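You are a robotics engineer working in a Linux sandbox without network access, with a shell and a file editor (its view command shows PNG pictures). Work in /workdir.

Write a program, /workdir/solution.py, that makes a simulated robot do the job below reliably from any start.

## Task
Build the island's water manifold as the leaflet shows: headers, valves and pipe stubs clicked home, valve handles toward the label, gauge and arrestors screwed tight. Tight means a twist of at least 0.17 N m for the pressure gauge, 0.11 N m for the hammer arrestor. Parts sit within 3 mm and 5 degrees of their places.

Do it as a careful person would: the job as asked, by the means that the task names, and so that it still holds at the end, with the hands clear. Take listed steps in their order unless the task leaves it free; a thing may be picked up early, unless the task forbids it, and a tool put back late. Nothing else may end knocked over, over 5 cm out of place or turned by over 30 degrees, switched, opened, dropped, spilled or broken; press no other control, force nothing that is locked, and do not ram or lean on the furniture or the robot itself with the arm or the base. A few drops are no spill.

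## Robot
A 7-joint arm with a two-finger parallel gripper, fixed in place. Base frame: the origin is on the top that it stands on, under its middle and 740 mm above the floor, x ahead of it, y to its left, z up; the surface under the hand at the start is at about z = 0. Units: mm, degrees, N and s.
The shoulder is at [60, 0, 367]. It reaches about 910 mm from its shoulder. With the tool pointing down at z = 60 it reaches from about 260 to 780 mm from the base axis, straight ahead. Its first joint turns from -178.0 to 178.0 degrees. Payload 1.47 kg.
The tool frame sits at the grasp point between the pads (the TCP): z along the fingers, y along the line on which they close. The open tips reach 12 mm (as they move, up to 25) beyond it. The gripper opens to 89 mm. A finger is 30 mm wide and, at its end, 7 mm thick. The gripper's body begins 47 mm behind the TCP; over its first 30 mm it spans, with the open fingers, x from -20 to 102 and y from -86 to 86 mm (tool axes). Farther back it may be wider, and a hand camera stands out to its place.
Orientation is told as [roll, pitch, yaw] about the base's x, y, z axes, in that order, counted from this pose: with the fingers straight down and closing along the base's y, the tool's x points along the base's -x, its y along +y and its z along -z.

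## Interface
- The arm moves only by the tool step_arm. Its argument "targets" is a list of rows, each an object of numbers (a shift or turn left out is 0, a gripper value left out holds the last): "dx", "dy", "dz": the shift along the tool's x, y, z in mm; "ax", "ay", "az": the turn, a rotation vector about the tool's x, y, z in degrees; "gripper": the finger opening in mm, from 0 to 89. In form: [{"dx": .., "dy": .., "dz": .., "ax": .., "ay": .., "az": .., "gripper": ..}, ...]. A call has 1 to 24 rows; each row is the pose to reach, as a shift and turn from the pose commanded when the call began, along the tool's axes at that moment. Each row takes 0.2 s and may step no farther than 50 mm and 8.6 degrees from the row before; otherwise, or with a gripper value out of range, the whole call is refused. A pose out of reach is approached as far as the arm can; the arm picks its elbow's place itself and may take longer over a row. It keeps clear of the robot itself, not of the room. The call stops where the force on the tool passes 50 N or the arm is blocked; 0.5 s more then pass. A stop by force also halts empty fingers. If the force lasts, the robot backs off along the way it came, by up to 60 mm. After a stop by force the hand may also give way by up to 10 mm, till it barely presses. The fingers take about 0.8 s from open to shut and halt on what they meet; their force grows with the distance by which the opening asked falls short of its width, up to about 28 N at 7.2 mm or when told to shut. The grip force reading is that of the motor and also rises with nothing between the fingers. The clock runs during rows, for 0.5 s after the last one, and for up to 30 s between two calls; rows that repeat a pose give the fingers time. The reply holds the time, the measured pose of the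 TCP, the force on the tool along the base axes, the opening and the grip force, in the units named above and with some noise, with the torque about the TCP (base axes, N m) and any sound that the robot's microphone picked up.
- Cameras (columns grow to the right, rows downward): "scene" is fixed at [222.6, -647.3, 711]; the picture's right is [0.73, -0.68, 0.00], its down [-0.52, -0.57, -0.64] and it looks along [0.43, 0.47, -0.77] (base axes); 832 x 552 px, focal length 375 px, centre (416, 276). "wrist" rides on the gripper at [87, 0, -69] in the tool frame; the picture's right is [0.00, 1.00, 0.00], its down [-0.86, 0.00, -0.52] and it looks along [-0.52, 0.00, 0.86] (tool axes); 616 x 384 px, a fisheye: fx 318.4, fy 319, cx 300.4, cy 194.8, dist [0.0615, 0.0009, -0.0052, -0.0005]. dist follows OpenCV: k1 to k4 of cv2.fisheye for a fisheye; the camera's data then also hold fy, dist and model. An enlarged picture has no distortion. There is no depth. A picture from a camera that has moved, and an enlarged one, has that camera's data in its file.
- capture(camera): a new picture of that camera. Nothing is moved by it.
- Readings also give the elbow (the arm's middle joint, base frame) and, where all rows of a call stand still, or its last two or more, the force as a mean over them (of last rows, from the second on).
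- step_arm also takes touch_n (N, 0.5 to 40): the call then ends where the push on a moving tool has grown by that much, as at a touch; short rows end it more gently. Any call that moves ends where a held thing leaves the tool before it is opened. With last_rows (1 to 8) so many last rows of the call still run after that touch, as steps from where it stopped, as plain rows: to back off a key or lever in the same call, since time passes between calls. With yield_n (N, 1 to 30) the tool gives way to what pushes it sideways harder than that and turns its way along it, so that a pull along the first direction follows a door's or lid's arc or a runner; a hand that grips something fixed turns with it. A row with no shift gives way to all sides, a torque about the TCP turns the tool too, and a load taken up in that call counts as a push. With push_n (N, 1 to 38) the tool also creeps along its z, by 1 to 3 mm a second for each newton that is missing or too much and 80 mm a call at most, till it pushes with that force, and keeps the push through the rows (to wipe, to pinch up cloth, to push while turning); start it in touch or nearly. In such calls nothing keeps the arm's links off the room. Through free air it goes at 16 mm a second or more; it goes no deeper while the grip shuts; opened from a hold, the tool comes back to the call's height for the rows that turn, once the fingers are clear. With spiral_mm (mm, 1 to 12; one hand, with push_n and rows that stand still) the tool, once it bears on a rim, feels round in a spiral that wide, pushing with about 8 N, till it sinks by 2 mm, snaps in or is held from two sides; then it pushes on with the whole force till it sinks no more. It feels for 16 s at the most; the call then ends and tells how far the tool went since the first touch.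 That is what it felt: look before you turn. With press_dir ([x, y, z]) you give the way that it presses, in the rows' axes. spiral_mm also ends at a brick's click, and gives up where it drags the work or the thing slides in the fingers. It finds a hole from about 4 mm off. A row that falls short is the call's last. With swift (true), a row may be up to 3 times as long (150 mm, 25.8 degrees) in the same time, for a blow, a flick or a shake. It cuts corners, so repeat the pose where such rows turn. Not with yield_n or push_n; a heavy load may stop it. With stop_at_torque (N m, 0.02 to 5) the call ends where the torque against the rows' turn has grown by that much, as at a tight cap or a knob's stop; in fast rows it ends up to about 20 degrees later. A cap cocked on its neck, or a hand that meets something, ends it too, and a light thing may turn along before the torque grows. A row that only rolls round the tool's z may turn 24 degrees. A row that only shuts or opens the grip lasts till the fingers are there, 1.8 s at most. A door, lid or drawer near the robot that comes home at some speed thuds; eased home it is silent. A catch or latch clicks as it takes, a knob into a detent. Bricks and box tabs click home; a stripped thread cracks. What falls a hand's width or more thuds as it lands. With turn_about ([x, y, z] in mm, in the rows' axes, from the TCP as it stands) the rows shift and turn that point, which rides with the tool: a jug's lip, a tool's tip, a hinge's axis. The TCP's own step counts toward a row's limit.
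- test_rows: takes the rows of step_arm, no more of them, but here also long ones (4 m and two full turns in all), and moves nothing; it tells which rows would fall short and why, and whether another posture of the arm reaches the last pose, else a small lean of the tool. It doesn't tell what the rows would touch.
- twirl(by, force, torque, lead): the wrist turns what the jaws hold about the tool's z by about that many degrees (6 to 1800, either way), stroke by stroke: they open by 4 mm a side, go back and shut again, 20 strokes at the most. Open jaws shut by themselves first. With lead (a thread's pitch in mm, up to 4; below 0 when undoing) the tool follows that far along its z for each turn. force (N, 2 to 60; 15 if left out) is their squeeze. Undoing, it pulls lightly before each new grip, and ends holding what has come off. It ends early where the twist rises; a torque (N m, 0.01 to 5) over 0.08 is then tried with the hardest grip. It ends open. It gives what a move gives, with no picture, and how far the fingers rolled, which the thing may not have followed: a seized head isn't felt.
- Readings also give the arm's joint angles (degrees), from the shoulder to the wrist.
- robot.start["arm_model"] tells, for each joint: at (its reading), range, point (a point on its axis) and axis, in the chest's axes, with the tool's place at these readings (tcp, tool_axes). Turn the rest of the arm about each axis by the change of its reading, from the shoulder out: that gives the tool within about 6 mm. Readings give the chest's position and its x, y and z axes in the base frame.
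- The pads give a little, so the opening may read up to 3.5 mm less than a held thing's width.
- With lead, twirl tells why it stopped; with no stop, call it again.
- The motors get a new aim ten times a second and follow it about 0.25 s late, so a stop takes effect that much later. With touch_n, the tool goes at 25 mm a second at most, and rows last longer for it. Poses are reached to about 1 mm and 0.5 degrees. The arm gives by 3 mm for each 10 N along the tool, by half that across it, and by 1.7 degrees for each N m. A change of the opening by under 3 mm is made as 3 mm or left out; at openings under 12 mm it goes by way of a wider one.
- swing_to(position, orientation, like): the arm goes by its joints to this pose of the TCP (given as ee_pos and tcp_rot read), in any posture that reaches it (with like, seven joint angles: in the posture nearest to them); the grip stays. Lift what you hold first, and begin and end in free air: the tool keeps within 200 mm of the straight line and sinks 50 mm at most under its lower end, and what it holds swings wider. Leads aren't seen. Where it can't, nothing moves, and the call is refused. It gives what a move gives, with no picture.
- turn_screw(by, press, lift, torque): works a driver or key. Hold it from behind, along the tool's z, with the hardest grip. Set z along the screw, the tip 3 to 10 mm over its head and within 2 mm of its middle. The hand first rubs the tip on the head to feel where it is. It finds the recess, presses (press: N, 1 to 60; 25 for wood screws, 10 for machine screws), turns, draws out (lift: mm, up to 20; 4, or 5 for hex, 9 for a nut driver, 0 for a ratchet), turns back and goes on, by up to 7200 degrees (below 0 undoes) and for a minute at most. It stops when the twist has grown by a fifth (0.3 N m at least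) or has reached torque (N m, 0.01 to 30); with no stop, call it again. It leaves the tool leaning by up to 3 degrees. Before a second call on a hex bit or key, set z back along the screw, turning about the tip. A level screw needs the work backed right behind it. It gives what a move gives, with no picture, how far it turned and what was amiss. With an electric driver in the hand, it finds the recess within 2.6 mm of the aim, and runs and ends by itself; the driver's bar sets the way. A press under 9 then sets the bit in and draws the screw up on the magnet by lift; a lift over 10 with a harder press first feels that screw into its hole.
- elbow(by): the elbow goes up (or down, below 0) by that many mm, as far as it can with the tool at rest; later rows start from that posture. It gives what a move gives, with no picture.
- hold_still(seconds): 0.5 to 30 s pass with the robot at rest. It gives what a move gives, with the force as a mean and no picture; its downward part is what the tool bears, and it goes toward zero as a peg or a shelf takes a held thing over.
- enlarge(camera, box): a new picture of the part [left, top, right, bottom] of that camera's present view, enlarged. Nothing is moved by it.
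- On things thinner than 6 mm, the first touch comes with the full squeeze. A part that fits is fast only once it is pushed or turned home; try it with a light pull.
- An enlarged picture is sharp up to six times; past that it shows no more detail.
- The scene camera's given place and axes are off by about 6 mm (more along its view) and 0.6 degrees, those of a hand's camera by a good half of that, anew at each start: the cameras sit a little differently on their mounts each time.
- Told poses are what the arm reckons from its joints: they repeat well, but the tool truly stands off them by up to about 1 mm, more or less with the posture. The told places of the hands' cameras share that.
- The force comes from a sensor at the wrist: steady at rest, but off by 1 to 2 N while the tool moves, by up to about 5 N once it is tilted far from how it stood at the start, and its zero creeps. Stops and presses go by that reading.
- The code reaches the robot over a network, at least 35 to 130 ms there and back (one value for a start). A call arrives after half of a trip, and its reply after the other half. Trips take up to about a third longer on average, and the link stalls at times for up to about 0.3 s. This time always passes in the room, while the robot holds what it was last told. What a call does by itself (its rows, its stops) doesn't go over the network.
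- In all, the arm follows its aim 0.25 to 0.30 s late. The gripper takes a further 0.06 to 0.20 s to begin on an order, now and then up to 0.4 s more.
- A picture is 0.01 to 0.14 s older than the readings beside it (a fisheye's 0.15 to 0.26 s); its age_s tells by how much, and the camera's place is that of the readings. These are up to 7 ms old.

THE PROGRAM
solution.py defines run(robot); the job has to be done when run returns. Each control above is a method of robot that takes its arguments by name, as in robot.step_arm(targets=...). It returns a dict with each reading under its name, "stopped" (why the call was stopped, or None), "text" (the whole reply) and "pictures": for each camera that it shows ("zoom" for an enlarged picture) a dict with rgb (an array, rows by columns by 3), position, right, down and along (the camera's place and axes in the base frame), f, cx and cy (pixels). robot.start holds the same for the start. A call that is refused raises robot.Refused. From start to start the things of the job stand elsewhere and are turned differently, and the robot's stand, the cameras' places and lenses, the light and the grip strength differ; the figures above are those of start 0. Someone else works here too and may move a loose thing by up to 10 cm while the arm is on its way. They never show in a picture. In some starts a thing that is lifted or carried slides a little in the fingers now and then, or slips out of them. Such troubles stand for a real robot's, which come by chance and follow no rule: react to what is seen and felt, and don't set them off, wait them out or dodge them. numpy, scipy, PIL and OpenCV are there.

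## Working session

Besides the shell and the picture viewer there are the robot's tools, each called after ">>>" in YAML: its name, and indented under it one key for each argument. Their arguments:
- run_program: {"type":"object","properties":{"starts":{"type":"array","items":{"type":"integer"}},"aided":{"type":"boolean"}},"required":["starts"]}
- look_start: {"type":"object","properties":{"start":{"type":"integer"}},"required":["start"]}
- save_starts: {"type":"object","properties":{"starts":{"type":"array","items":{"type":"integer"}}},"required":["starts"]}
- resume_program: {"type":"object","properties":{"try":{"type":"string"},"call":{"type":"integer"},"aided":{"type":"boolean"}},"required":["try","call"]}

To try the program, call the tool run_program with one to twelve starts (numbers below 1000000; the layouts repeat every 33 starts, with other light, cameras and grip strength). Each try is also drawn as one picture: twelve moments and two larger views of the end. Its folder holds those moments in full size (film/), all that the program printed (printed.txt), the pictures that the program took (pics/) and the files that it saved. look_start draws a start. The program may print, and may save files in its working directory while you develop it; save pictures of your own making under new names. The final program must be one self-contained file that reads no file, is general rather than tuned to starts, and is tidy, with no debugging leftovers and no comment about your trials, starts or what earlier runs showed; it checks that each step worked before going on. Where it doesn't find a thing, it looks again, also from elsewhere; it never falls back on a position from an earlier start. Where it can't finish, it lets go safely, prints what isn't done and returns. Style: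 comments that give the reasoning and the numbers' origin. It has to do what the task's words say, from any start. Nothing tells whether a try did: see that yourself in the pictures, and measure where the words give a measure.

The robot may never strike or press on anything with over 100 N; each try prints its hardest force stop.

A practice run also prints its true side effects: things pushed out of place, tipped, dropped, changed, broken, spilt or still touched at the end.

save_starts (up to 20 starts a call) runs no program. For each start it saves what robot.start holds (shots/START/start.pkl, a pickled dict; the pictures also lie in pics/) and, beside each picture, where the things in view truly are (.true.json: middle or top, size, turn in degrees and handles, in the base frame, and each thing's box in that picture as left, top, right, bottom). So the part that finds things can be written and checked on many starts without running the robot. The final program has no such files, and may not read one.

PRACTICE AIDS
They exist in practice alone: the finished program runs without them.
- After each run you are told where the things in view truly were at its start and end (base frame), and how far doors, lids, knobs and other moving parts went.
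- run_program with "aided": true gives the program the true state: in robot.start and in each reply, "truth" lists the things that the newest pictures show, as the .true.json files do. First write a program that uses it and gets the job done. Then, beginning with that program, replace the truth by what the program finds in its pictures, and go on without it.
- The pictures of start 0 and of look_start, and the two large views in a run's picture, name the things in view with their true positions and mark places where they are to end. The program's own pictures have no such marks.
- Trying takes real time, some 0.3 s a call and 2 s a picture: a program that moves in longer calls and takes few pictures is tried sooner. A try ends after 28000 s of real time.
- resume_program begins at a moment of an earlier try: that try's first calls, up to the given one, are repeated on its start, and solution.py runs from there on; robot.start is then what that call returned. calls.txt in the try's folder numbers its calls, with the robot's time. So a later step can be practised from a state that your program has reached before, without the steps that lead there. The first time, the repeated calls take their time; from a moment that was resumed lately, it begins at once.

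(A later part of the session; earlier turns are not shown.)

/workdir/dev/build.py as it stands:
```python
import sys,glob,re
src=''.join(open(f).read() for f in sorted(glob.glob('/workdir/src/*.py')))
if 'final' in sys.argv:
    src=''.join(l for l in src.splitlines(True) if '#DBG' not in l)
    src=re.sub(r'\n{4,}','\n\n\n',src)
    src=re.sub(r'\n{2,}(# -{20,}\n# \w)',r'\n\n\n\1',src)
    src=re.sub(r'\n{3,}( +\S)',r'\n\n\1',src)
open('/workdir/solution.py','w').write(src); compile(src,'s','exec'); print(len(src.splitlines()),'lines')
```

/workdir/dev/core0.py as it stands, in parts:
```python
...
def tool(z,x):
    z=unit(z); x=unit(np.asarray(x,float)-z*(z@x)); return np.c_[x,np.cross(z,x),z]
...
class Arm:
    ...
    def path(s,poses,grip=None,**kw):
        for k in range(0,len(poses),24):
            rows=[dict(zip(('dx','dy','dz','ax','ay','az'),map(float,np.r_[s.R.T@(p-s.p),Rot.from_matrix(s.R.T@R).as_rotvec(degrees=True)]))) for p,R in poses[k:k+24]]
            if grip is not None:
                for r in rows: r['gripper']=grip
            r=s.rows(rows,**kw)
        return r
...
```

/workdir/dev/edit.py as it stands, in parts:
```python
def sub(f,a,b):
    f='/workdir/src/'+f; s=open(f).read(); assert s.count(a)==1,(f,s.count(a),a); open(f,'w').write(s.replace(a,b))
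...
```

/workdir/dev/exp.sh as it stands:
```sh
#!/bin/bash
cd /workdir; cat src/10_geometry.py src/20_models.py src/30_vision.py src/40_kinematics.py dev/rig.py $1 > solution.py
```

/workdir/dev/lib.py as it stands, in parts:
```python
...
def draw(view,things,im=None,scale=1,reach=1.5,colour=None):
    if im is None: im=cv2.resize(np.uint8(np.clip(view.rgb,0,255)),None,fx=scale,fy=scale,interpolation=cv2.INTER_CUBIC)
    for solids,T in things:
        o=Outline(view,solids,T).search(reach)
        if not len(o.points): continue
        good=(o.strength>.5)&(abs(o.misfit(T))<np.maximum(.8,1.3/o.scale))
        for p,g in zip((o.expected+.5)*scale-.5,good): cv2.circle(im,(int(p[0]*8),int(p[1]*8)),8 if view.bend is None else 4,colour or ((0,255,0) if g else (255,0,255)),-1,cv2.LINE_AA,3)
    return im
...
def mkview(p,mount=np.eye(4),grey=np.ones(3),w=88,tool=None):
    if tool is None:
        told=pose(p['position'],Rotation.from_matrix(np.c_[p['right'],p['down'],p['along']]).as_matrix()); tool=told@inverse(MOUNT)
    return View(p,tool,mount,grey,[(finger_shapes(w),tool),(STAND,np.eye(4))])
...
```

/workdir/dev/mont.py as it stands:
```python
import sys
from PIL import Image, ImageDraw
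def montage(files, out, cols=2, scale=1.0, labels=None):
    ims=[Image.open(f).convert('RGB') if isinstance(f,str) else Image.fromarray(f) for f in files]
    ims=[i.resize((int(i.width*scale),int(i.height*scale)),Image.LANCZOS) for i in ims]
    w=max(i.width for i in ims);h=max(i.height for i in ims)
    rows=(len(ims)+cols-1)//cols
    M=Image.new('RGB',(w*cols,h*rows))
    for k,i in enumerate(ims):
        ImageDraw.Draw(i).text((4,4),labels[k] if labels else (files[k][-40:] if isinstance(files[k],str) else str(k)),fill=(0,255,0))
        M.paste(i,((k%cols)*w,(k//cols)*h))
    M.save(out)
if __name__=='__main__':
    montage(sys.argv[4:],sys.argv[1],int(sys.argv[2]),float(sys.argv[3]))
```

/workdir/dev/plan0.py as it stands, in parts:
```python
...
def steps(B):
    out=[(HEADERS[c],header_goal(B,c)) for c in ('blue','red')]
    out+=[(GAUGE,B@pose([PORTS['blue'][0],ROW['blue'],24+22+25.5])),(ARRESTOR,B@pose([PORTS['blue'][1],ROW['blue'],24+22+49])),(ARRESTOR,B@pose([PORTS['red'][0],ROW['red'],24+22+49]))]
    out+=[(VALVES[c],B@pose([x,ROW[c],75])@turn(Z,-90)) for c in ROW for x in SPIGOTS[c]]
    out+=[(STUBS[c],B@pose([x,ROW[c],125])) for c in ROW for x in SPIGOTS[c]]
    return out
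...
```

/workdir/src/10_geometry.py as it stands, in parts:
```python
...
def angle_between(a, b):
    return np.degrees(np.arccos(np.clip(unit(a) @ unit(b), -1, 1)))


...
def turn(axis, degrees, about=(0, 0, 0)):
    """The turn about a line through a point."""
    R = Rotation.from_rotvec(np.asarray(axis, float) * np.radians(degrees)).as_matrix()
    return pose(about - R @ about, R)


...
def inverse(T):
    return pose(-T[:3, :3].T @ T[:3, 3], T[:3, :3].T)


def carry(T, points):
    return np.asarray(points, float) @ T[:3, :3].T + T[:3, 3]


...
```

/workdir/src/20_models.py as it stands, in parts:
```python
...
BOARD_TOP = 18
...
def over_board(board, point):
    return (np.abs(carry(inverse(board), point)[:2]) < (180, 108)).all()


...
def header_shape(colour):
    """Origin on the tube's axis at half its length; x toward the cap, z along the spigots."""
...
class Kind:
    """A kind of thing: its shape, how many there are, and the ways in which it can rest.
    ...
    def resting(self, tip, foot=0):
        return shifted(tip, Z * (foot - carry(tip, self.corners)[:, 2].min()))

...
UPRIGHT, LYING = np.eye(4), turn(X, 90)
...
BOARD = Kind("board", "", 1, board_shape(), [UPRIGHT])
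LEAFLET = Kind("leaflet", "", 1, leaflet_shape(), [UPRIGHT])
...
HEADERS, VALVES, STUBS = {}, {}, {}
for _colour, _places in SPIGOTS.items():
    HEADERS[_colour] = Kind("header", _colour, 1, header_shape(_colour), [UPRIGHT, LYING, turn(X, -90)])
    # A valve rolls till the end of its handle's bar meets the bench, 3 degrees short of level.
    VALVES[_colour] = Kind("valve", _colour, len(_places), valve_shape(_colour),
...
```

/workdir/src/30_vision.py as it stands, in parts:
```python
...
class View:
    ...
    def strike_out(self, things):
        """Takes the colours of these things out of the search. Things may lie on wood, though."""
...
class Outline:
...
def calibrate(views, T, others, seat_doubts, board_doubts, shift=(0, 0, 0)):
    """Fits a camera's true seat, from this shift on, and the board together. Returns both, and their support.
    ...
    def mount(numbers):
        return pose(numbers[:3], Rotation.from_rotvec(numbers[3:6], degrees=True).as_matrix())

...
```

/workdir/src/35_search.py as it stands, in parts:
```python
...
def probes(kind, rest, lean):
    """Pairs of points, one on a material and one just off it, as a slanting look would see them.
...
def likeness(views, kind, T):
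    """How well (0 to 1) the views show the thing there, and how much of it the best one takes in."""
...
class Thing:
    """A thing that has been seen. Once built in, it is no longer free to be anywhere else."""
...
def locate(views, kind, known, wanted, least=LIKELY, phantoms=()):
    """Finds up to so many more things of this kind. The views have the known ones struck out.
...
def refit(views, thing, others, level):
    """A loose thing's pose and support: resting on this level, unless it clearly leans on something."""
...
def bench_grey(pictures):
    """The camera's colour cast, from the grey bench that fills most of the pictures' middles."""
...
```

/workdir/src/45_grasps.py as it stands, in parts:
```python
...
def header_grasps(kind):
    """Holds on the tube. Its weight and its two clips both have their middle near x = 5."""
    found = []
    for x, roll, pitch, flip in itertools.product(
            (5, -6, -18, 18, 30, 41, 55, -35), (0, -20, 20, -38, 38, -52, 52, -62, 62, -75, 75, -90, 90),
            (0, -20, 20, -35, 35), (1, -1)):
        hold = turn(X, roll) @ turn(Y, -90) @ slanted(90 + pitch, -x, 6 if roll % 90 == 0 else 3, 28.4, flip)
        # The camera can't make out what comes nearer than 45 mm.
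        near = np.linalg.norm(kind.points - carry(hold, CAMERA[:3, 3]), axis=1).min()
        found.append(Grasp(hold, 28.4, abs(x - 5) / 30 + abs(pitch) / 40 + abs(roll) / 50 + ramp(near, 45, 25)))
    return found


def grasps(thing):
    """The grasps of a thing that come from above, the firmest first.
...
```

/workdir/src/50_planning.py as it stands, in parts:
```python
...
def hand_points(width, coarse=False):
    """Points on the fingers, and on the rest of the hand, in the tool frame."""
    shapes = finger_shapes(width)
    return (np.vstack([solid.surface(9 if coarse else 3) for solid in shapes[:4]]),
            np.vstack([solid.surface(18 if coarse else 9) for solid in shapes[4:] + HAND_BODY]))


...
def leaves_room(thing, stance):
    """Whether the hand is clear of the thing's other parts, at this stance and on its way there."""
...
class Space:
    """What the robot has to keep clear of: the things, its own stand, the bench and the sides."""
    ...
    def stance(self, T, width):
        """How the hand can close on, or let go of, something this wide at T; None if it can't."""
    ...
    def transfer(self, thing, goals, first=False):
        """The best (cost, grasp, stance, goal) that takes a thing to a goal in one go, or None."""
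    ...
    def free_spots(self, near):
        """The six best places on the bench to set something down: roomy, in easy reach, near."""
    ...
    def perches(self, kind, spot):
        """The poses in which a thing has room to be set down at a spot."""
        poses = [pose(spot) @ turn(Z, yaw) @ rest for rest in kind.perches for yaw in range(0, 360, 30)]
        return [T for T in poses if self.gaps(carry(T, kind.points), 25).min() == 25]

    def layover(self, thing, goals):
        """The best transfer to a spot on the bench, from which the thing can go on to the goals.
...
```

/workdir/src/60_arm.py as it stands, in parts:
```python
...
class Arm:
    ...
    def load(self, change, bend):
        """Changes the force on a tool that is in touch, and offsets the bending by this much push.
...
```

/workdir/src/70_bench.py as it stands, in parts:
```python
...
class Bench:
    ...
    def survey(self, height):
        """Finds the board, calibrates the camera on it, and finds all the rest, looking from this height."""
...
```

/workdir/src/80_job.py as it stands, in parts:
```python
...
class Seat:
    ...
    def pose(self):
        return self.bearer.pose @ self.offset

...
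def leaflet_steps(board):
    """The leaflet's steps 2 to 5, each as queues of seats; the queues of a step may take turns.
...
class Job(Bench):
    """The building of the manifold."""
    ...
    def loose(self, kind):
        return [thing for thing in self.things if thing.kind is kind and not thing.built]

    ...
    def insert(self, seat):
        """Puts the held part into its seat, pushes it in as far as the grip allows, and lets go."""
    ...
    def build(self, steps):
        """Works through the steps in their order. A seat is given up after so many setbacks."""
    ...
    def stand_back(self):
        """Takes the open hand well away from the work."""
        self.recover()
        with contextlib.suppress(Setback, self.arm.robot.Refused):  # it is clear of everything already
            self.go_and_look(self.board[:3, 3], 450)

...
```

View /tmp/ends.png

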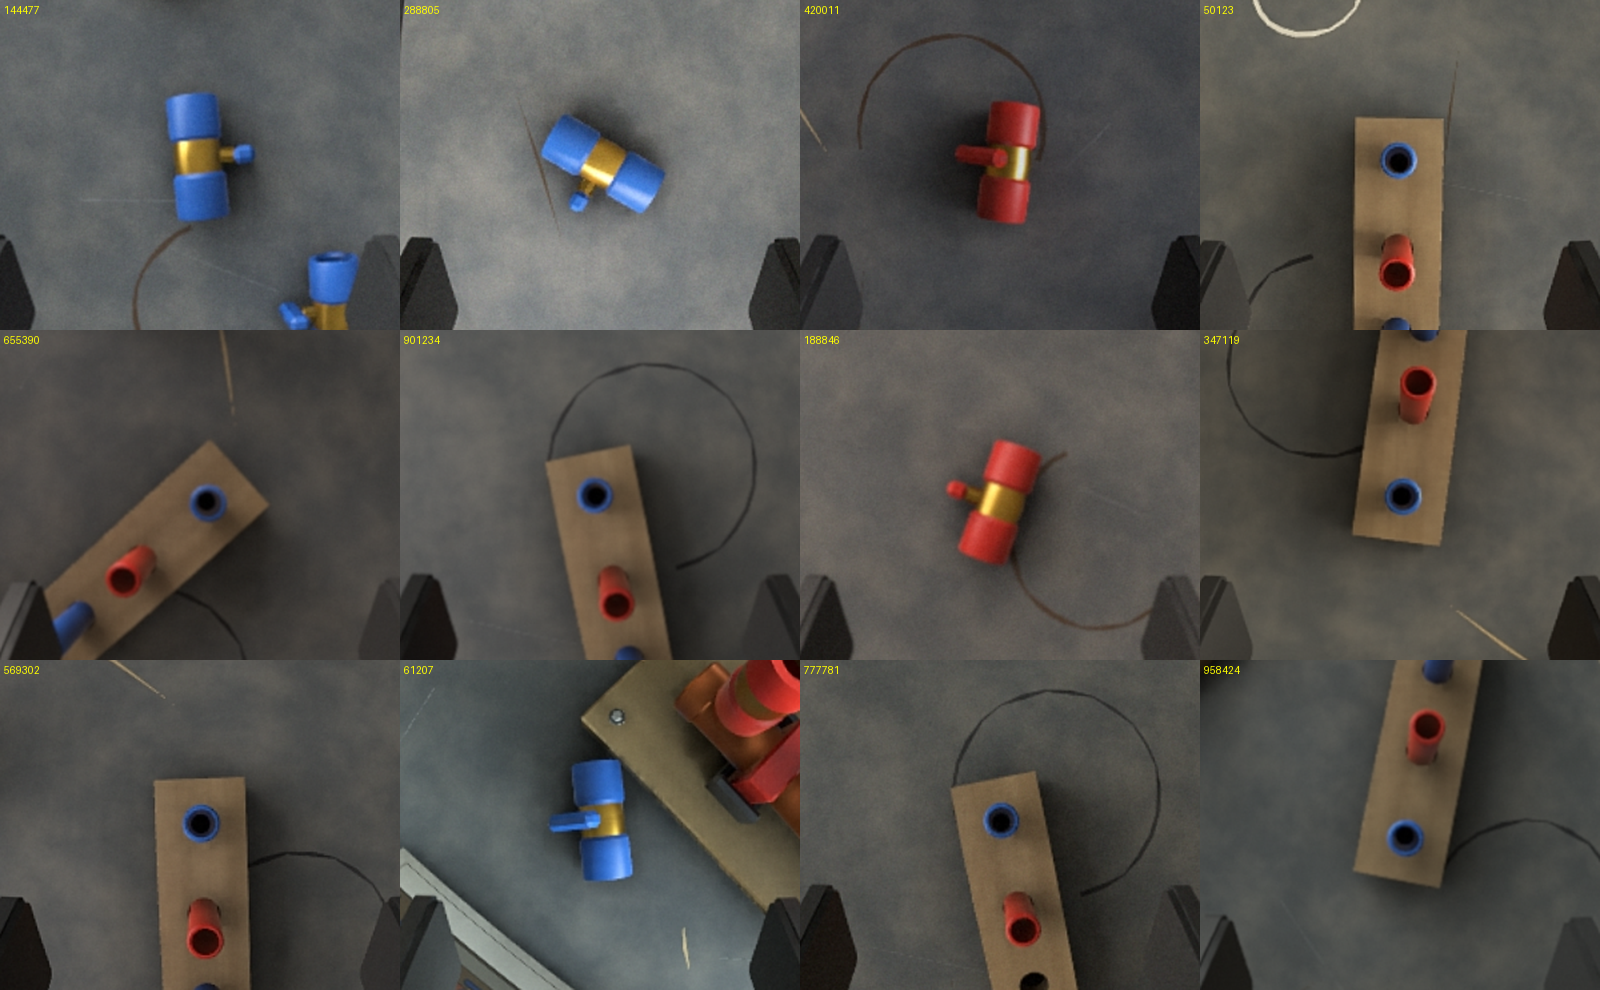

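```bash
cd /workdir && ls runs/058_start61207/pics | sort -n | tail -4; ls runs/058_start61207/film; cat > /tmp/ev.py <<'EOF'
import glob,json,re,os,sys
import numpy as np
num=lambda f:int(os.path.basename(f).split('_')[0])
for d in sorted(glob.glob('runs/05[78]_*')+glob.glob('runs/043_*')):
    calls=[l.split() for l in open(d+'/calls.txt')]
    pics=sorted((f for f in glob.glob(d+'/pics/*.json') if 'true' not in f and num(f)),key=num)
    idx=[i for i,c in enumerate(calls) if c[3] in('capture','enlarge')]
    out=[];last=-99
    for k,(i,f) in enumerate(zip(idx,pics)):
        j=json.load(open(f)); t=float(calls[i][1])
        if calls[i][3]!='capture' or t<100 or i>len(calls)-3: continue
        dist=j['position'][2]/-j['along'][2]
        if 372<dist<388:
            if t-last>40: out.append((t,num(f),round(dist),''.join({'step_arm':'s','swing_to':'w','hold_still':'h','capture':'C','enlarge':'E'}.get(c[3],'?') for c in calls[max(0,i-34):i+1])))
            last=t
    log=[l.strip()[8:] for l in open(d+'/log.txt') if 'SETBACK' in l] if os.path.exists(d+'/log.txt') else ''
    print(d[5:],log)
    for o in out: print('    ',*o)
EOF
python3 /tmp/ev.py | cut -c1-200
python3 - <<'EOF'
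from PIL import Image, ImageDraw
import glob,os
ds=sorted(glob.glob('runs/05[78]_*'))
W,H=400,330
M=Image.new('RGB',(4*W,3*H))
for k,d in enumerate(ds):
    f=max(glob.glob(d+'/pics/*_wrist.png'),key=lambda f:int(os.path.basename(f).split('_')[0]))
    im=Image.open(f).convert('RGB').crop((150,70,450,318)).resize((W,H),Image.LANCZOS)
    ImageDraw.Draw(im).text((4,4),d[14:],fill=(255,255,0)); M.paste(im,((k%4)*W,(k//4)*H))
M.save('/tmp/ends.png')
EOF
```

```text
1450_zoom.json
1450_zoom.png
1455_wrist.json
1455_wrist.png
00_0s.png
01_73s.png
02_127s.png
03_224s.png
04_370s.png
05_576s.png
06_786s.png
07_1077s.png
08_1323s.png
09_1630s.png
10_1904s.png
11_2282s.png
043_start165007 []
043_start256649 ['arrestor the fingers did not close on the arrestor t 557.20']
     566.3 364 380 sshsssssssswwwshCswwwwhEsssssswwshC
043_start33001 ['red valve the part slipped out of the fingers t 1202.40']
     1211.5 837 380 sswwwwwshEwwwhCswwwwwwhEssssssswshC
043_start396009 []
043_start660010 []
043_start77391 ['blue valve the part slipped out of the fingers t 807.30', 'blue valve the part slipped out of the fingers t 904.50']
     816.2 558 380 sssshsssssswwwshCswwwwhEssssssswshC
     927.3 640 380 wwshEwwhCswhEsssssssswshEwhEwwhEwhC
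057_start144477 
     279.2 194 381 wwwhEsssssssswwwsswwshEwwwhEwwhEwhC
     757.5 471 379 hEwwwhCwwwhCswwwhEswwwshEwwhEwhEwhC
     822.5 498 380 whEwhEwhCwhCswwwwhEswwwshEwhEwhEwhC
057_start288805 
     228.0 142 380 sssswwwshEwhEwwhCswwhEsssssswsswshC
     771.8 501 380 whEwwwwwwwwwwwwwwwwhEwwwwwwwwwwwwhC
057_start420011 
     907.3 562 380 EsssssswwwshCswhEwwwwwwwhEwwwhEwwhC
     1475.9 951 380 EwhEwwwhCswhEsssssswwwwwwwwsssswshC
057_start50123 
     209.0 134 380 sssssssssssssswshEwhEwhCswwhEswwshC
057_start655390 
057_start901234 
058_start188846 
     121.2 79 380 whEwwwhEwwwwhEwwhEwhCswwwwwhEswwshC
     244.4 151 380 wwsswwwshEssswwwwshEwwwwhEwwwhEwwhC
     379.5 231 380 swwwshEwwhEwwhCswwwhEsssssswwswwshC
     1432.5 924 380 wshEssssswwshCswwwwwwwhEssssssswshC
058_start347119 
058_start569302 
058_start61207 
     229.4 140 380 sssssssssswshEwhEwwhCswwwwwhEswwshC
     1379.9 882 380 swwwwwwwwhEsssssswsswwshEwwhEwhEwhC
058_start777781 
     976.6 681 380 sssssssswwwwshEwwwhCswhEssssssswshC
058_start958424 
```

View /tmp/ends.png

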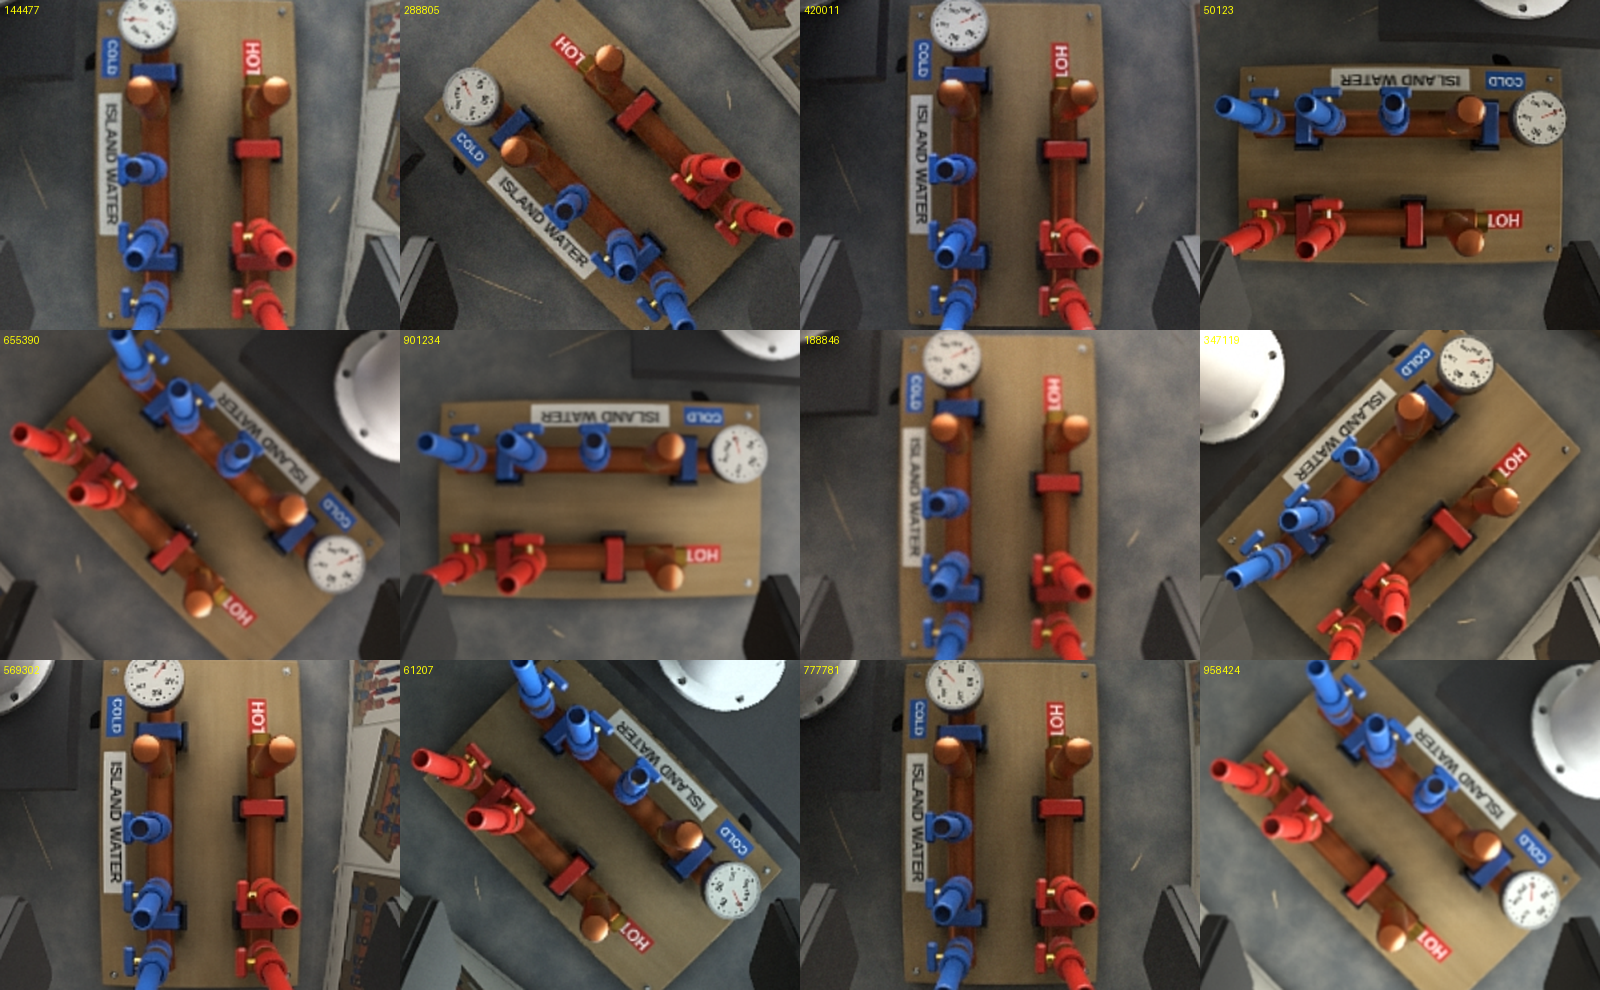

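```bash
cd /workdir && cat > /tmp/strip.py <<'EOF'
import sys,glob,os
from PIL import Image, ImageDraw
num=lambda f:int(os.path.basename(f).split('_')[0])
def pics(d):
    calls=[l.split() for l in open(d+'/calls.txt')]
    fs=sorted((f for f in glob.glob(d+'/pics/*.png') if num(f)),key=num)
    ts=[float(c[1]) for c in calls if c[3] in('capture','enlarge')]
    return list(zip(ts,fs))
def sheet(items,out,cols=6,W=266,H=200):
    M=Image.new('RGB',(cols*W,H*-(-len(items)//cols)))
    for k,(lab,f) in enumerate(items):
        if f is None: continue
        im=Image.open(f).convert('RGB')
        if 'wrist' in f: im=im.crop((60,10,540,374))
        im.thumbnail((W,H)); ImageDraw.Draw(im).text((3,3),lab,fill=(255,255,0)); M.paste(im,((k%cols)*W,(k//cols)*H))
    M.save(out)
if __name__=='__main__':
    d,a,b=sys.argv[1],float(sys.argv[2]),float(sys.argv[3])
    sheet([(f'{t:.0f}',f) for t,f in pics(d) if a<=t<=b][:42],'/tmp/s.png')
EOF
python3 /tmp/strip.py runs/057_start144477 170 420
```

```text
(no output)
```

View /tmp/s.png

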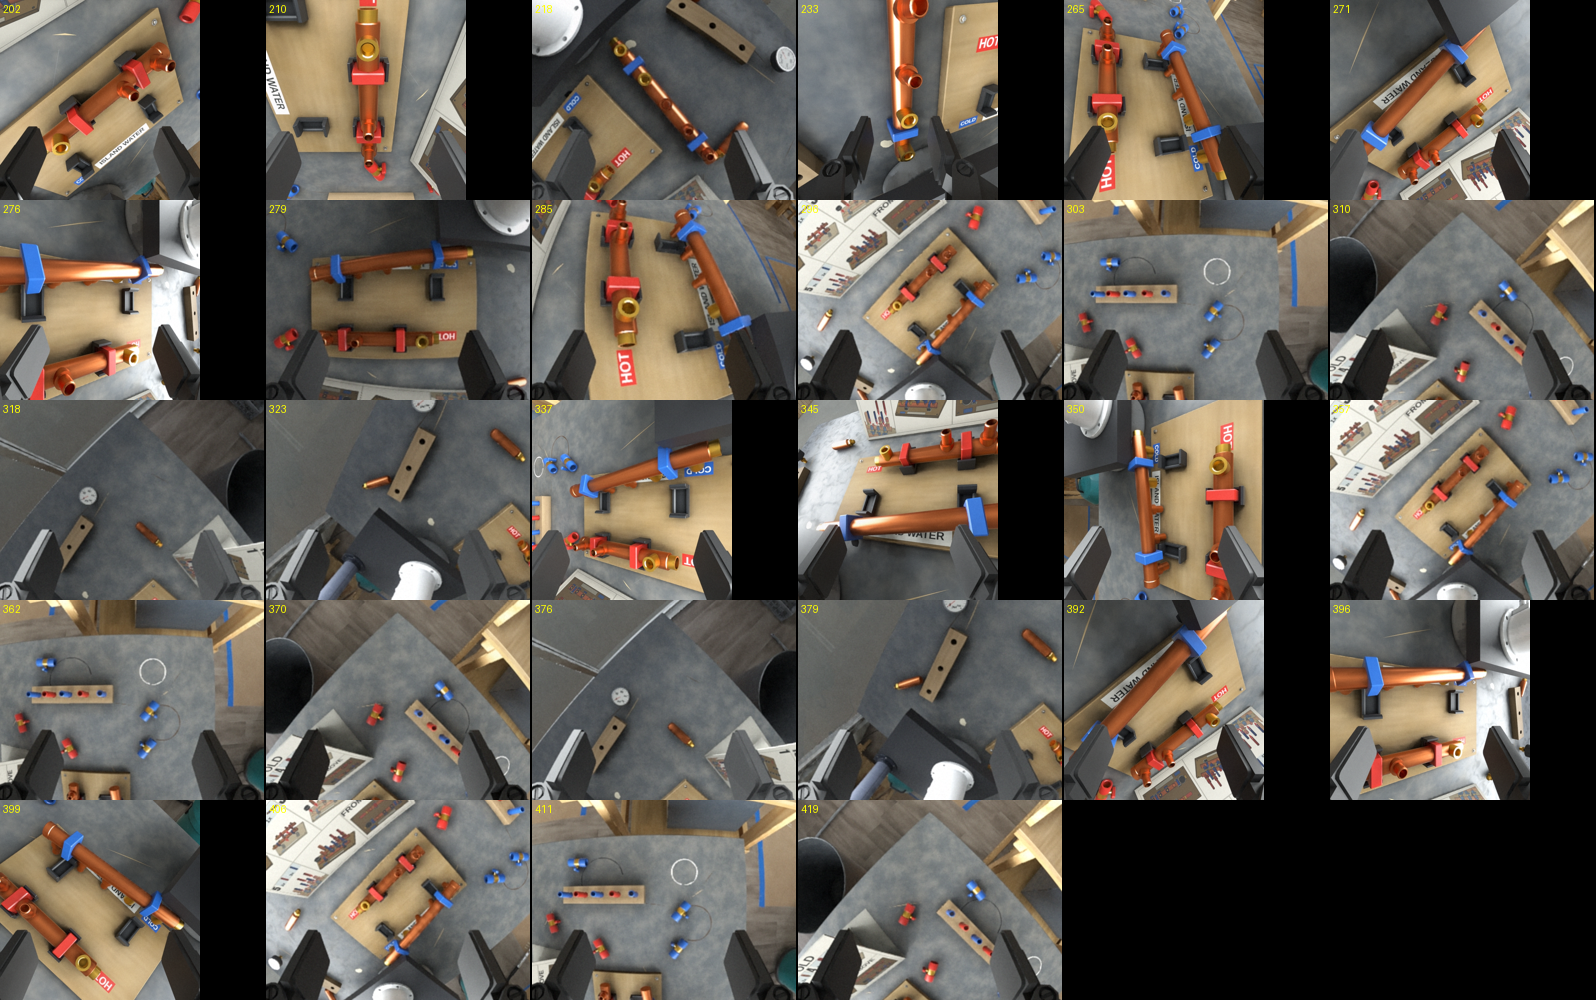

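```bash
cd /workdir && python3 - <<'EOF'
import sys; sys.path.insert(0,'/tmp')
from strip import *
P=[(f'{t:.0f}',f) for t,f in pics('runs/057_start144477') if 600<=t<=1080]
print(len(P)); sheet(P[:48],'/tmp/s.png',cols=8,W=200,H=160)
EOF
```

```text
36
```

View /tmp/s.png

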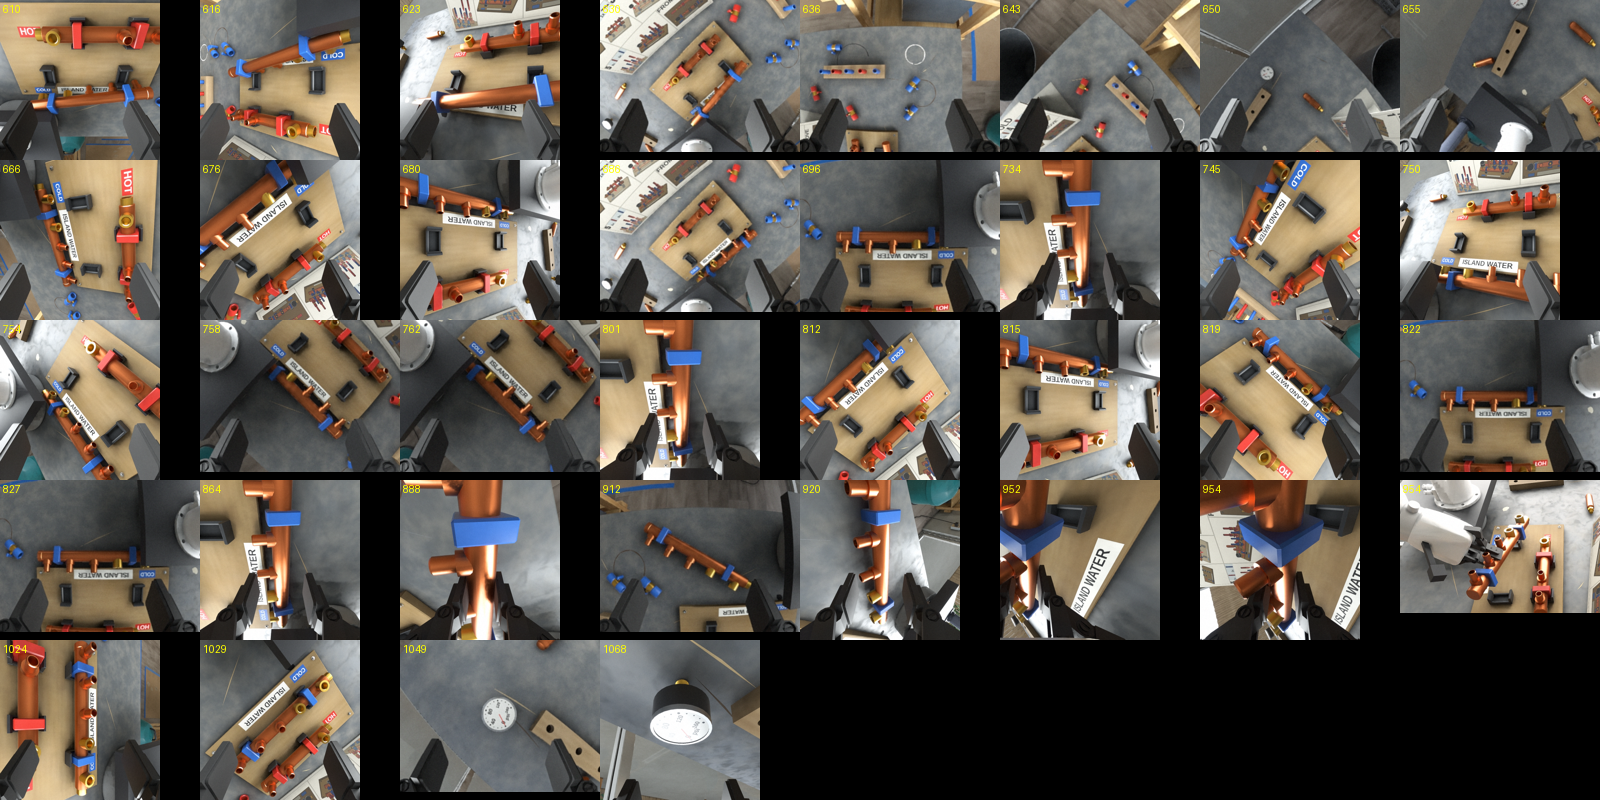

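```bash
cd /workdir && export OMP_NUM_THREADS=1 OPENBLAS_NUM_THREADS=1 && cp /tmp/ev.py /tmp/strip.py dev/ && cat > /tmp/hd.py <<'EOF'
from lib import *
from strip import pics
import time
LOG=[]
note=lambda *a,**k: print('   ',*a)
import lib; lib.note=note
P=[(t,f) for t,f in pics('runs/057_start144477') if 'wrist' in f or 'zoom' in f]
sv=[load(f) for t,f in P if t<80 and 'wrist' in f]
grey=bench_grey([p['rgb'] for p in sv[:6]])
views=[mkview(p,grey=grey) for p in sv]
board=Thing(BOARD,pose((255,-210,18))@turn(Z,-90),True)
board.pose,mount,met=calibrate(views,board.pose,[],(3.5,0.35),(10,10,0.3,3))
print(met,board.place,mount[:3,3])
pickle.dump((grey,mount,board.pose),open('/tmp/cal.pkl','wb'))
print([(t,os.path.basename(f)) for t,f in P if 255<t<300])
EOF
dev/py /tmp/hd.py
```

```text
0.7563449925181286 [ 253.3 -209.2   17.4] [-4.5  3.8  5.1]
[(265.0, '181_zoom.png'), (271.1, '187_zoom.png'), (275.5, '191_zoom.png'), (279.2, '194_wrist.png'), (285.2, '198_wrist.png'), (296.0, '203_wrist.png')]
```

```bash
cd /workdir && export OMP_NUM_THREADS=1 OPENBLAS_NUM_THREADS=1 && cat > /tmp/hd2.py <<'EOF'
from lib import *
from strip import pics
import time,lib
lib.note=lambda *a,**k: print('   ',*a)
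grey,mount,bp=pickle.load(open('/tmp/cal.pkl','rb'))
d='runs/057_start144477/pics/'
board=Thing(BOARD,bp,True); steps=leaflet_steps(board)
red=Thing(HEADERS['red'],steps[0][1][0].pose,True); known=[board,red]
kind=HEADERS['blue']; base=list(kind.rests)
ims=[]
for extra in ([],[180],[135,-135]):
    kind.rests=base+[kind.resting(turn(X,a)) for a in extra]; probes.cache_clear()
    for names in (['194_wrist'],['194_wrist','198_wrist'],['198_wrist','203_wrist']):
        views=[mkview(load(d+n+'.png'),mount,grey) for n in names]
        for v in views: v.strike_out(known)
        lib.note=lambda *a,**k: None
        t=time.time(); f=locate(views,kind,known,1)
        print(extra,names,[(carry(inverse(bp),x.place).round(),(bp[:3,:3].T@x.pose[:3,2]).round(2),(bp[:3,:3].T@x.pose[:3,0]).round(2),round(likeness(views,kind,x.pose)[0],2)) for x in f],round(time.time()-t))
        if f:
            vs=[mkview(load(d+n+'.png'),mount,grey) for n in ['194_wrist']]
            T,met=refit(vs,f[0],[k.body for k in known],BOARD_TOP if over_board(bp,f[0].place) else 0)
            print('    refit',carry(inverse(bp),T[:3,3]).round(),(bp[:3,:3].T@T[:3,2]).round(2),(bp[:3,:3].T@T[:3,0]).round(2),met)
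            ims.append(draw(vs[0],[(kind.solids,T)],scale=2)[100:500,250:950])
if ims: Image.fromarray(np.vstack(ims[:4])).save('/tmp/s.png')
EOF
dev/py /tmp/hd2.py
```

```text
[] ['194_wrist'] [] 3
[] ['194_wrist', '198_wrist'] [] 4
[] ['198_wrist', '203_wrist'] [] 4
[180] ['194_wrist'] [(array([  1., -88.,  42.]), array([ 0.,  0., -1.]), array([1. , 0.1, 0. ]), np.float64(0.0))] 5
    refit [  1. -88.  42.] [ 0.  0. -1.] [1.  0.1 0. ] 0.7083903238538323
[180] ['194_wrist', '198_wrist'] [(array([  1., -88.,  42.]), array([ 0.,  0., -1.]), array([1. , 0.1, 0. ]), np.float64(0.0))] 5
    refit [  1. -88.  42.] [ 0.  0. -1.] [1.  0.1 0. ] 0.7015607643555721
[180] ['198_wrist', '203_wrist'] [(array([  2., -85.,  42.]), array([ 0.,  0., -1.]), array([1. , 0.1, 0. ]), np.float64(0.0))] 5
    refit [  1. -88.  42.] [ 0.  0. -1.] [1.  0.1 0. ] 0.701510988375479
[135, -135] ['194_wrist'] [(array([ -1., -90.,  35.]), array([ 0.1, -0.7, -0.7]), array([ 1. ,  0.1, -0. ]), np.float64(0.0))] 6
    refit [ -1. -90.  35.] [ 0.1 -0.7 -0.7] [ 1.   0.1 -0. ] 0.548720801464692
[135, -135] ['194_wrist', '198_wrist'] [(array([  2., -90.,  35.]), array([ 0.1, -0.7, -0.7]), array([1. , 0.1, 0. ]), np.float64(0.0))] 7
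    refit [ -1. -90.  35.] [ 0.1 -0.7 -0.7] [ 1.   0.1 -0. ] 0.554438797656765
[135, -135] ['198_wrist', '203_wrist'] [(array([ 19., -86.,  35.]), array([ 0.1, -0.7, -0.7]), array([-1. , -0.1, -0. ]), np.float64(0.0))] 7
    refit [ 19. -87.  35.] [ 0.1 -0.7 -0.7] [-1.  -0.1  0. ] 0.5104526793496983
```

```bash
cd /workdir && export OMP_NUM_THREADS=1 OPENBLAS_NUM_THREADS=1 && cat > /tmp/e.py <<'EOF'
from edit import *
sub('20_models.py','''    HEADERS[_colour] = Kind("header", _colour, 1, header_shape(_colour), [UPRIGHT, LYING, turn(X, -90)])
''','''    # A header that has fallen may also stand on the flat ends of its spigots.
    HEADERS[_colour] = Kind("header", _colour, 1, header_shape(_colour), [UPRIGHT, LYING, turn(X, -90)],
                            [turn(X, 180)])
''')
sub('45_grasps.py','''            (5, -6, -18, 18, 30, 41, 55, -35), (0, -20, 20, -38, 38, -52, 52, -62, 62, -75, 75, -90, 90),
            (0, -20, 20, -35, 35), (1, -1)):''','''            (5, -6, -18, 18, 30, 41, 55, -35), (0, -20, 20, -38, 38, -52, 52, -62, 62, -75, 75, -90, 90, -140, 140),
            (0, -20, 20, -35, 35), (1, -1)):''')
EOF
dev/py /tmp/e.py; cat > /tmp/hd3.py <<'EOF'
from lib import *
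import time
for by,colour,x,y,yaw,level in [(-210,'blue',1,-88,6,18),(-210,'blue',0,-5,0,18),(-110,'red',-330,80,40,0),(40,'red',20,10,10,18),(-260,'blue',-330,20,100,0),(-60,'blue',-260,120,200,0)]:
    board=Thing(BOARD,pose((255,by,18))@turn(Z,-90),True); steps=leaflet_steps(board)
    other=steps[0][colour=='blue'][0]; seat=steps[0][colour!='blue'][0]
    things=[board,Thing(LEAFLET,pose((480,by-40,0))@turn(Z,-90)),Thing(other.kind,other.pose,True)]
    kind=HEADERS[colour]; th=Thing(kind,board.pose@pose((x,y,level-18))@turn(Z,yaw)@kind.rests[3])
    t=time.time(); sp=Space(things); d=sp.transfer(th,seat.goals); r=sp.layover(th,seat.goals)
    print(by,colour,x,y,d and d[0],r and (round(r[0][0],1),r[0][3][:3,3].round(),r[0][3][:3,2].round(1),round(angle_between(r[0][2].tool[:3,2],-Z))),round(time.time()-t),flush=True)
EOF
dev/py /tmp/hd3.py
```

```text
-210 blue 1 -88 None None 118
-210 blue 0 -5 None None 117
-110 red -330 80 None None 130
40 red 20 10 None None 129
Still running in the background as job /tmp/bash_jobs.1000/e6ddee907b5e (pid 16266).
```

```bash
kill -- -$(cat /tmp/bash_jobs.1000/e6ddee907b5e/pid) 2>/dev/null; cd /workdir && export OMP_NUM_THREADS=1 OPENBLAS_NUM_THREADS=1 && cat > /tmp/hd4.py <<'EOF'
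from lib import *
import time
by,colour,x,y,yaw,level=-110,'red',-330,80,40,0
board=Thing(BOARD,pose((255,by,18))@turn(Z,-90),True); steps=leaflet_steps(board)
things=[board,Thing(LEAFLET,pose((480,by-40,0))@turn(Z,-90))]
kind=HEADERS[colour]; th=Thing(kind,board.pose@pose((x,y,level-18))@turn(Z,yaw)@kind.rests[3]); sp=Space(things)
print(th.place,len(grasps(th)))
spot=sp.free_spots(th.place)[0]
n=0
for g in grasps(th)[:60]:
    s=sp.stance(th.pose@g.pose,g.width)
    lr=s and leaves_room(th,s)
    res=[]
    if lr:
        for T in sp.perches(kind,spot):
            A=T@g.pose
            if A[2,2]<-.25: 
                f,b=(carry(A,p) for p in hand_points(34)); res.append((round(f[:,2].min(),1),round(b[:,2].min(),1),bool(sp.stance(A,g.width))))
    print(round(g.cost,1),g.pose[:3,3].round(),g.pose[:3,2].round(2),bool(s),lr,res[:3])
EOF
dev/py /tmp/hd4.py | head -40
```

```text
[335. 220.  41.] 160
2.8 [  5.  14. -17.] [ 0.  -0.6  0.8] False None []
2.8 [  5.  14. -17.] [ 0.  -0.6  0.8] False None []
2.8 [  5. -14. -17.] [0.  0.6 0.8] True True [(np.float64(-0.3), np.float64(11.1), False), (np.float64(-0.3), np.float64(11.1), False), (np.float64(-0.3), np.float64(11.1), False)]
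2.8 [  5. -14. -17.] [0.  0.6 0.8] True True [(np.float64(-0.3), np.float64(11.1), False), (np.float64(-0.3), np.float64(11.1), False), (np.float64(-0.3), np.float64(11.1), False)]
3.2 [ -6.  14. -17.] [ 0.  -0.6  0.8] False None []
3.2 [ -6.  14. -17.] [ 0.  -0.6  0.8] False None []
3.2 [ -6. -14. -17.] [0.  0.6 0.8] True True [(np.float64(-0.3), np.float64(11.1), False), (np.float64(-0.3), np.float64(11.1), False), (np.float64(-0.3), np.float64(11.1), False)]
3.2 [ -6. -14. -17.] [0.  0.6 0.8] True True [(np.float64(-0.3), np.float64(11.1), False), (np.float64(-0.3), np.float64(11.1), False), (np.float64(-0.3), np.float64(11.1), False)]
3.2 [ 18.  14. -17.] [ 0.  -0.6  0.8] True False []
3.2 [ 18.  14. -17.] [ 0.  -0.6  0.8] True False []
3.2 [ 18. -14. -17.] [0.  0.6 0.8] True False []
3.2 [ 18. -14. -17.] [0.  0.6 0.8] True False []
3.4 [ -3.  13. -16.] [ 0.3 -0.6  0.7] True True [(np.float64(-3.6), np.float64(5.3), False), (np.float64(-3.6), np.float64(5.3), False), (np.float64(-3.6), np.float64(5.3), False)]
3.4 [ 13.  13. -16.] [-0.3 -0.6  0.7] True True [(np.float64(-3.6), np.float64(5.3), False), (np.float64(-3.6), np.float64(5.3), False), (np.float64(-3.6), np.float64(5.3), False)]
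3.4 [ -3. -13. -16.] [0.3 0.6 0.7] True True [(np.float64(-3.6), np.float64(5.3), False), (np.float64(-3.6), np.float64(5.3), False), (np.float64(-3.6), np.float64(5.3), False)]
3.4 [ 13. -13. -16.] [-0.3  0.6  0.7] True True [(np.float64(-3.6), np.float64(5.3), False), (np.float64(-3.6), np.float64(5.3), False), (np.float64(-3.6), np.float64(5.3), False)]
3.6 [-18.  14. -17.] [ 0.  -0.6  0.8] False None []
3.6 [-18.  14. -17.] [ 0.  -0.6  0.8] False None []
3.6 [-18. -14. -17.] [0.  0.6 0.8] True True [(np.float64(-0.3), np.float64(11.1), False), (np.float64(-0.3), np.float64(11.1), False), (np.float64(-0.3), np.float64(11.1), False)]
3.6 [-18. -14. -17.] [0.  0.6 0.8] True True [(np.float64(-0.3), np.float64(11.1), False), (np.float64(-0.3), np.float64(11.1), False), (np.float64(-0.3), np.float64(11.1), False)]
3.6 [ -3.  13. -16.] [ 0.3 -0.6  0.7] True True [(np.float64(-3.6), np.float64(5.3), False), (np.float64(-3.6), np.float64(5.3), False), (np.float64(-3.6), np.float64(5.3), False)]
3.6 [ -3. -13. -16.] [0.3 0.6 0.7] True True [(np.float64(-3.6), np.float64(5.3), False), (np.float64(-3.6), np.float64(5.3), False), (np.float64(-3.6), np.float64(5.3), False)]
3.6 [ 13.  13. -16.] [-0.3 -0.6  0.7] True True [(np.float64(-3.6), np.float64(5.3), False), (np.float64(-3.6), np.float64(5.3), False), (np.float64(-3.6), np.float64(5.3), False)]
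3.6 [ 13. -13. -16.] [-0.3  0.6  0.7] True True [(np.float64(-3.6), np.float64(5.3), False), (np.float64(-3.6), np.float64(5.3), False), (np.float64(-3.6), np.float64(5.3), False)]
3.6 [ 30.  14. -17.] [ 0.  -0.6  0.8] True False []
3.6 [ 30.  14. -17.] [ 0.  -0.6  0.8] True False []
3.6 [ 30. -14. -17.] [0.  0.6 0.8] True False []
3.6 [ 30. -14. -17.] [0.  0.6 0.8] True False []
3.8 [-14.  13. -16.] [ 0.3 -0.6  0.7] True True [(np.float64(-3.6), np.float64(5.3), False), (np.float64(-3.6), np.float64(5.3), False), (np.float64(-3.6), np.float64(5.3), False)]
3.8 [  2.  13. -16.] [-0.3 -0.6  0.7] True True [(np.float64(-3.6), np.float64(5.3), False), (np.float64(-3.6), np.float64(5.3), False), (np.float64(-3.6), np.float64(5.3), False)]
3.8 [-14. -13. -16.] [0.3 0.6 0.7] True True [(np.float64(-3.6), np.float64(5.3), False), (np.float64(-3.6), np.float64(5.3), False), (np.float64(-3.6), np.float64(5.3), False)]
3.8 [  2. -13. -16.] [-0.3  0.6  0.7] True True [(np.float64(-3.6), np.float64(5.3), False), (np.float64(-3.6), np.float64(5.3), False), (np.float64(-3.6), np.float64(5.3), False)]
3.8 [-14.  13. -16.] [ 0.3 -0.6  0.7] True True [(np.float64(-3.6), np.float64(5.3), False), (np.float64(-3.6), np.float64(5.3), False), (np.float64(-3.6), np.float64(5.3), False)]
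3.8 [-14. -13. -16.] [0.3 0.6 0.7] True True [(np.float64(-3.6), np.float64(5.3), False), (np.float64(-3.6), np.float64(5.3), False), (np.float64(-3.6), np.float64(5.3), False)]
3.8 [ 10.  13. -16.] [ 0.3 -0.6  0.7] True True [(np.float64(-3.6), np.float64(5.3), False), (np.float64(-3.6), np.float64(5.3), False), (np.float64(-3.6), np.float64(5.3), False)]
3.8 [ 26.  13. -16.] [-0.3 -0.6  0.7] True False []
3.8 [ 10. -13. -16.] [0.3 0.6 0.7] True True [(np.float64(-3.6), np.float64(5.3), False), (np.float64(-3.6), np.float64(5.3), False), (np.float64(-3.6), np.float64(5.3), False)]
3.8 [ 26. -13. -16.] [-0.3  0.6  0.7] True False []
4.0 [ 26.  13. -16.] [-0.3 -0.6  0.7] True False []
```

```bash
cd /workdir && export OMP_NUM_THREADS=1 OPENBLAS_NUM_THREADS=1 && sed -i 's/-90, 90, -140, 140)/-90, 90, -128, 128)/' src/45_grasps.py && timeout 560 dev/py /tmp/hd3.py
```

```text
-210 blue 1 -88 None (np.float64(8.8), array([495., 140.,  20.]), array([-0., -1.,  0.]), 52) 118
-210 blue 0 -5 None (np.float64(26.1), array([  15., -490.,   20.]), array([0.9, 0.5, 0. ]), 52) 117
-110 red -330 80 None (np.float64(24.1), array([135., 360.,  20.]), array([-1.,  0.,  0.]), 52) 130
40 red 20 10 None (np.float64(24.6), array([135., 390.,  20.]), array([-0.5, -0.9,  0. ]), 52) 130
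```

```bash
cd /workdir && sed -n 168,182p runs/057_start144477/calls.txt | tr '\n' ';'; cat > RESUME <<'EOF'
/workdir/runs/050_start135312/state_1511.1.pkl
job = Job(arm.robot)
job.survey(520)
steps = leaflet_steps(job.things[0])
blue, red = steps[0][0][0], steps[0][1][0]
part = job.loose(HEADERS['red'])[0]
part.pose, part.built, part.clicked, red.part, red.done, blue.tried = red.pose, True, True, part, True, True
job.build(steps[:1])
job.stand_back()
print(blue.done, blue.setbacks)
EOF
python3 dev/build.py
```

```text
168 285.1 s hold_still;169 285.2 s capture;170 291.5 s swing_to;171 293.2 s swing_to;172 294.9 s swing_to;173 295.9 s hold_still;174 296.0 s capture;175 302.2 s swing_to;176 303.3 s hold_still;177 303.3 s capture;178 309.3 s swing_to;179 310.4 s hold_still;180 310.4 s capture;181 314.9 s swing_to;182 317.3 s swing_to;2753 lines
```

>>> resume_program:
  try: "057_start144477"
  call: 180

```text
start 144477: the program ran to its end; ended at 332 s after 15 calls; force stops 0; side effects: water cold is still touched; picture: runs/059_start144477/film.png
truly, at the start (base frame, mm): cold header middle [292.0, 40.0, 31.0], turned -5.0 degrees; hot header middle [294.0, 130.0, 31.0], turned 7.0 degrees; hammer arrestor middle [451.0, 80.0, 12.0], turned -178.0 degrees; hammer arrestor middle [153.0, 270.0, 13.0], turned 147.0 degrees; pressure gauge middle [411.0, 277.0, 26.0], turned -61.0 degrees; blue valve middle [85.0, -573.0, 13.0], turned -40.0 degrees; blue valve middle [103.0, -473.0, 13.0], turned 141.0 degrees; blue valve middle [407.0, -719.0, 13.0], turned -94.0 degrees; red valve middle [493.0, -538.0, 13.0], turned 18.0 degrees; red valve middle [336.0, -460.0, 13.0], turned -152.0 degrees; blue pipe stub middle [220.0, -625.0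, 48.0], turned -90.0 degrees; blue pipe stub middle [320.0, -625.0, 48.0], turned -90.0 degrees; blue pipe stub middle [420.0, -625.0, 48.0], turned -90.0 degrees; red pipe stub middle [270.0, -625.0, 48.0], turned -90.0 degrees; red pipe stub middle [370.0, -625.0, 48.0], turned -90.0 degrees
truly, at the end (base frame, mm): cold header middle [171.0, -211.0, 49.0], turned -82.0 degrees; hot header middle [315.0, -240.0, 52.0], turned -90.0 degrees; hammer arrestor middle [451.0, 80.0, 12.0], turned -178.0 degrees; hammer arrestor middle [153.0, 270.0, 13.0], turned 147.0 degrees; pressure gauge middle [411.0, 277.0, 26.0], turned -61.0 degrees; blue valve middle [85.0, -573.0, 13.0], turned -40.0 degrees; blue valve middle [103.0, -473.0, 13.0], turned 141.0 degrees; blue valve middle [407.0, -719.0, 13.0], turned -94.0 degrees; red valve middle [493.0, -538.0, 13.0], turned 18.0 degrees; red valve middle [336.0, -460.0, 13.0], turned -152.0 degrees; blue pipe stub middle [220.0, -625.0, 48.0], turned -90.0 degrees; blue pipe stub middle [320.0, -625.0, 48.0], turned -90.0 degrees; blue pipe stub middle [420.0, -625.0, 48.0], turned -90.0 degrees; red pipe stub middle [270.0, -625.0, 48.0], turned -90.0 degrees; red pipe stub middle [370.0, -625.0, 48.0], turned -90.0 degrees; gauge holder middle [258.0, 219.0, 12.0], turned -80.0 degrees
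CRASH ats=seats, arm=job.arm))  #DBG
    ~~~~^^^^^^^^^^^^^^^^^^^^^^^^^^^^^^^^^^^^^^^^^^^^^^^^^^^^^^^^^^^^^^^^^^^^^^^^^
  File "<string>", line 2, in <module>
  File "solution.py", line 1934, in survey
    raise Setback("the board is nowhere to be seen")
<run_path>.Setback: the board is nowhere to be seen
```

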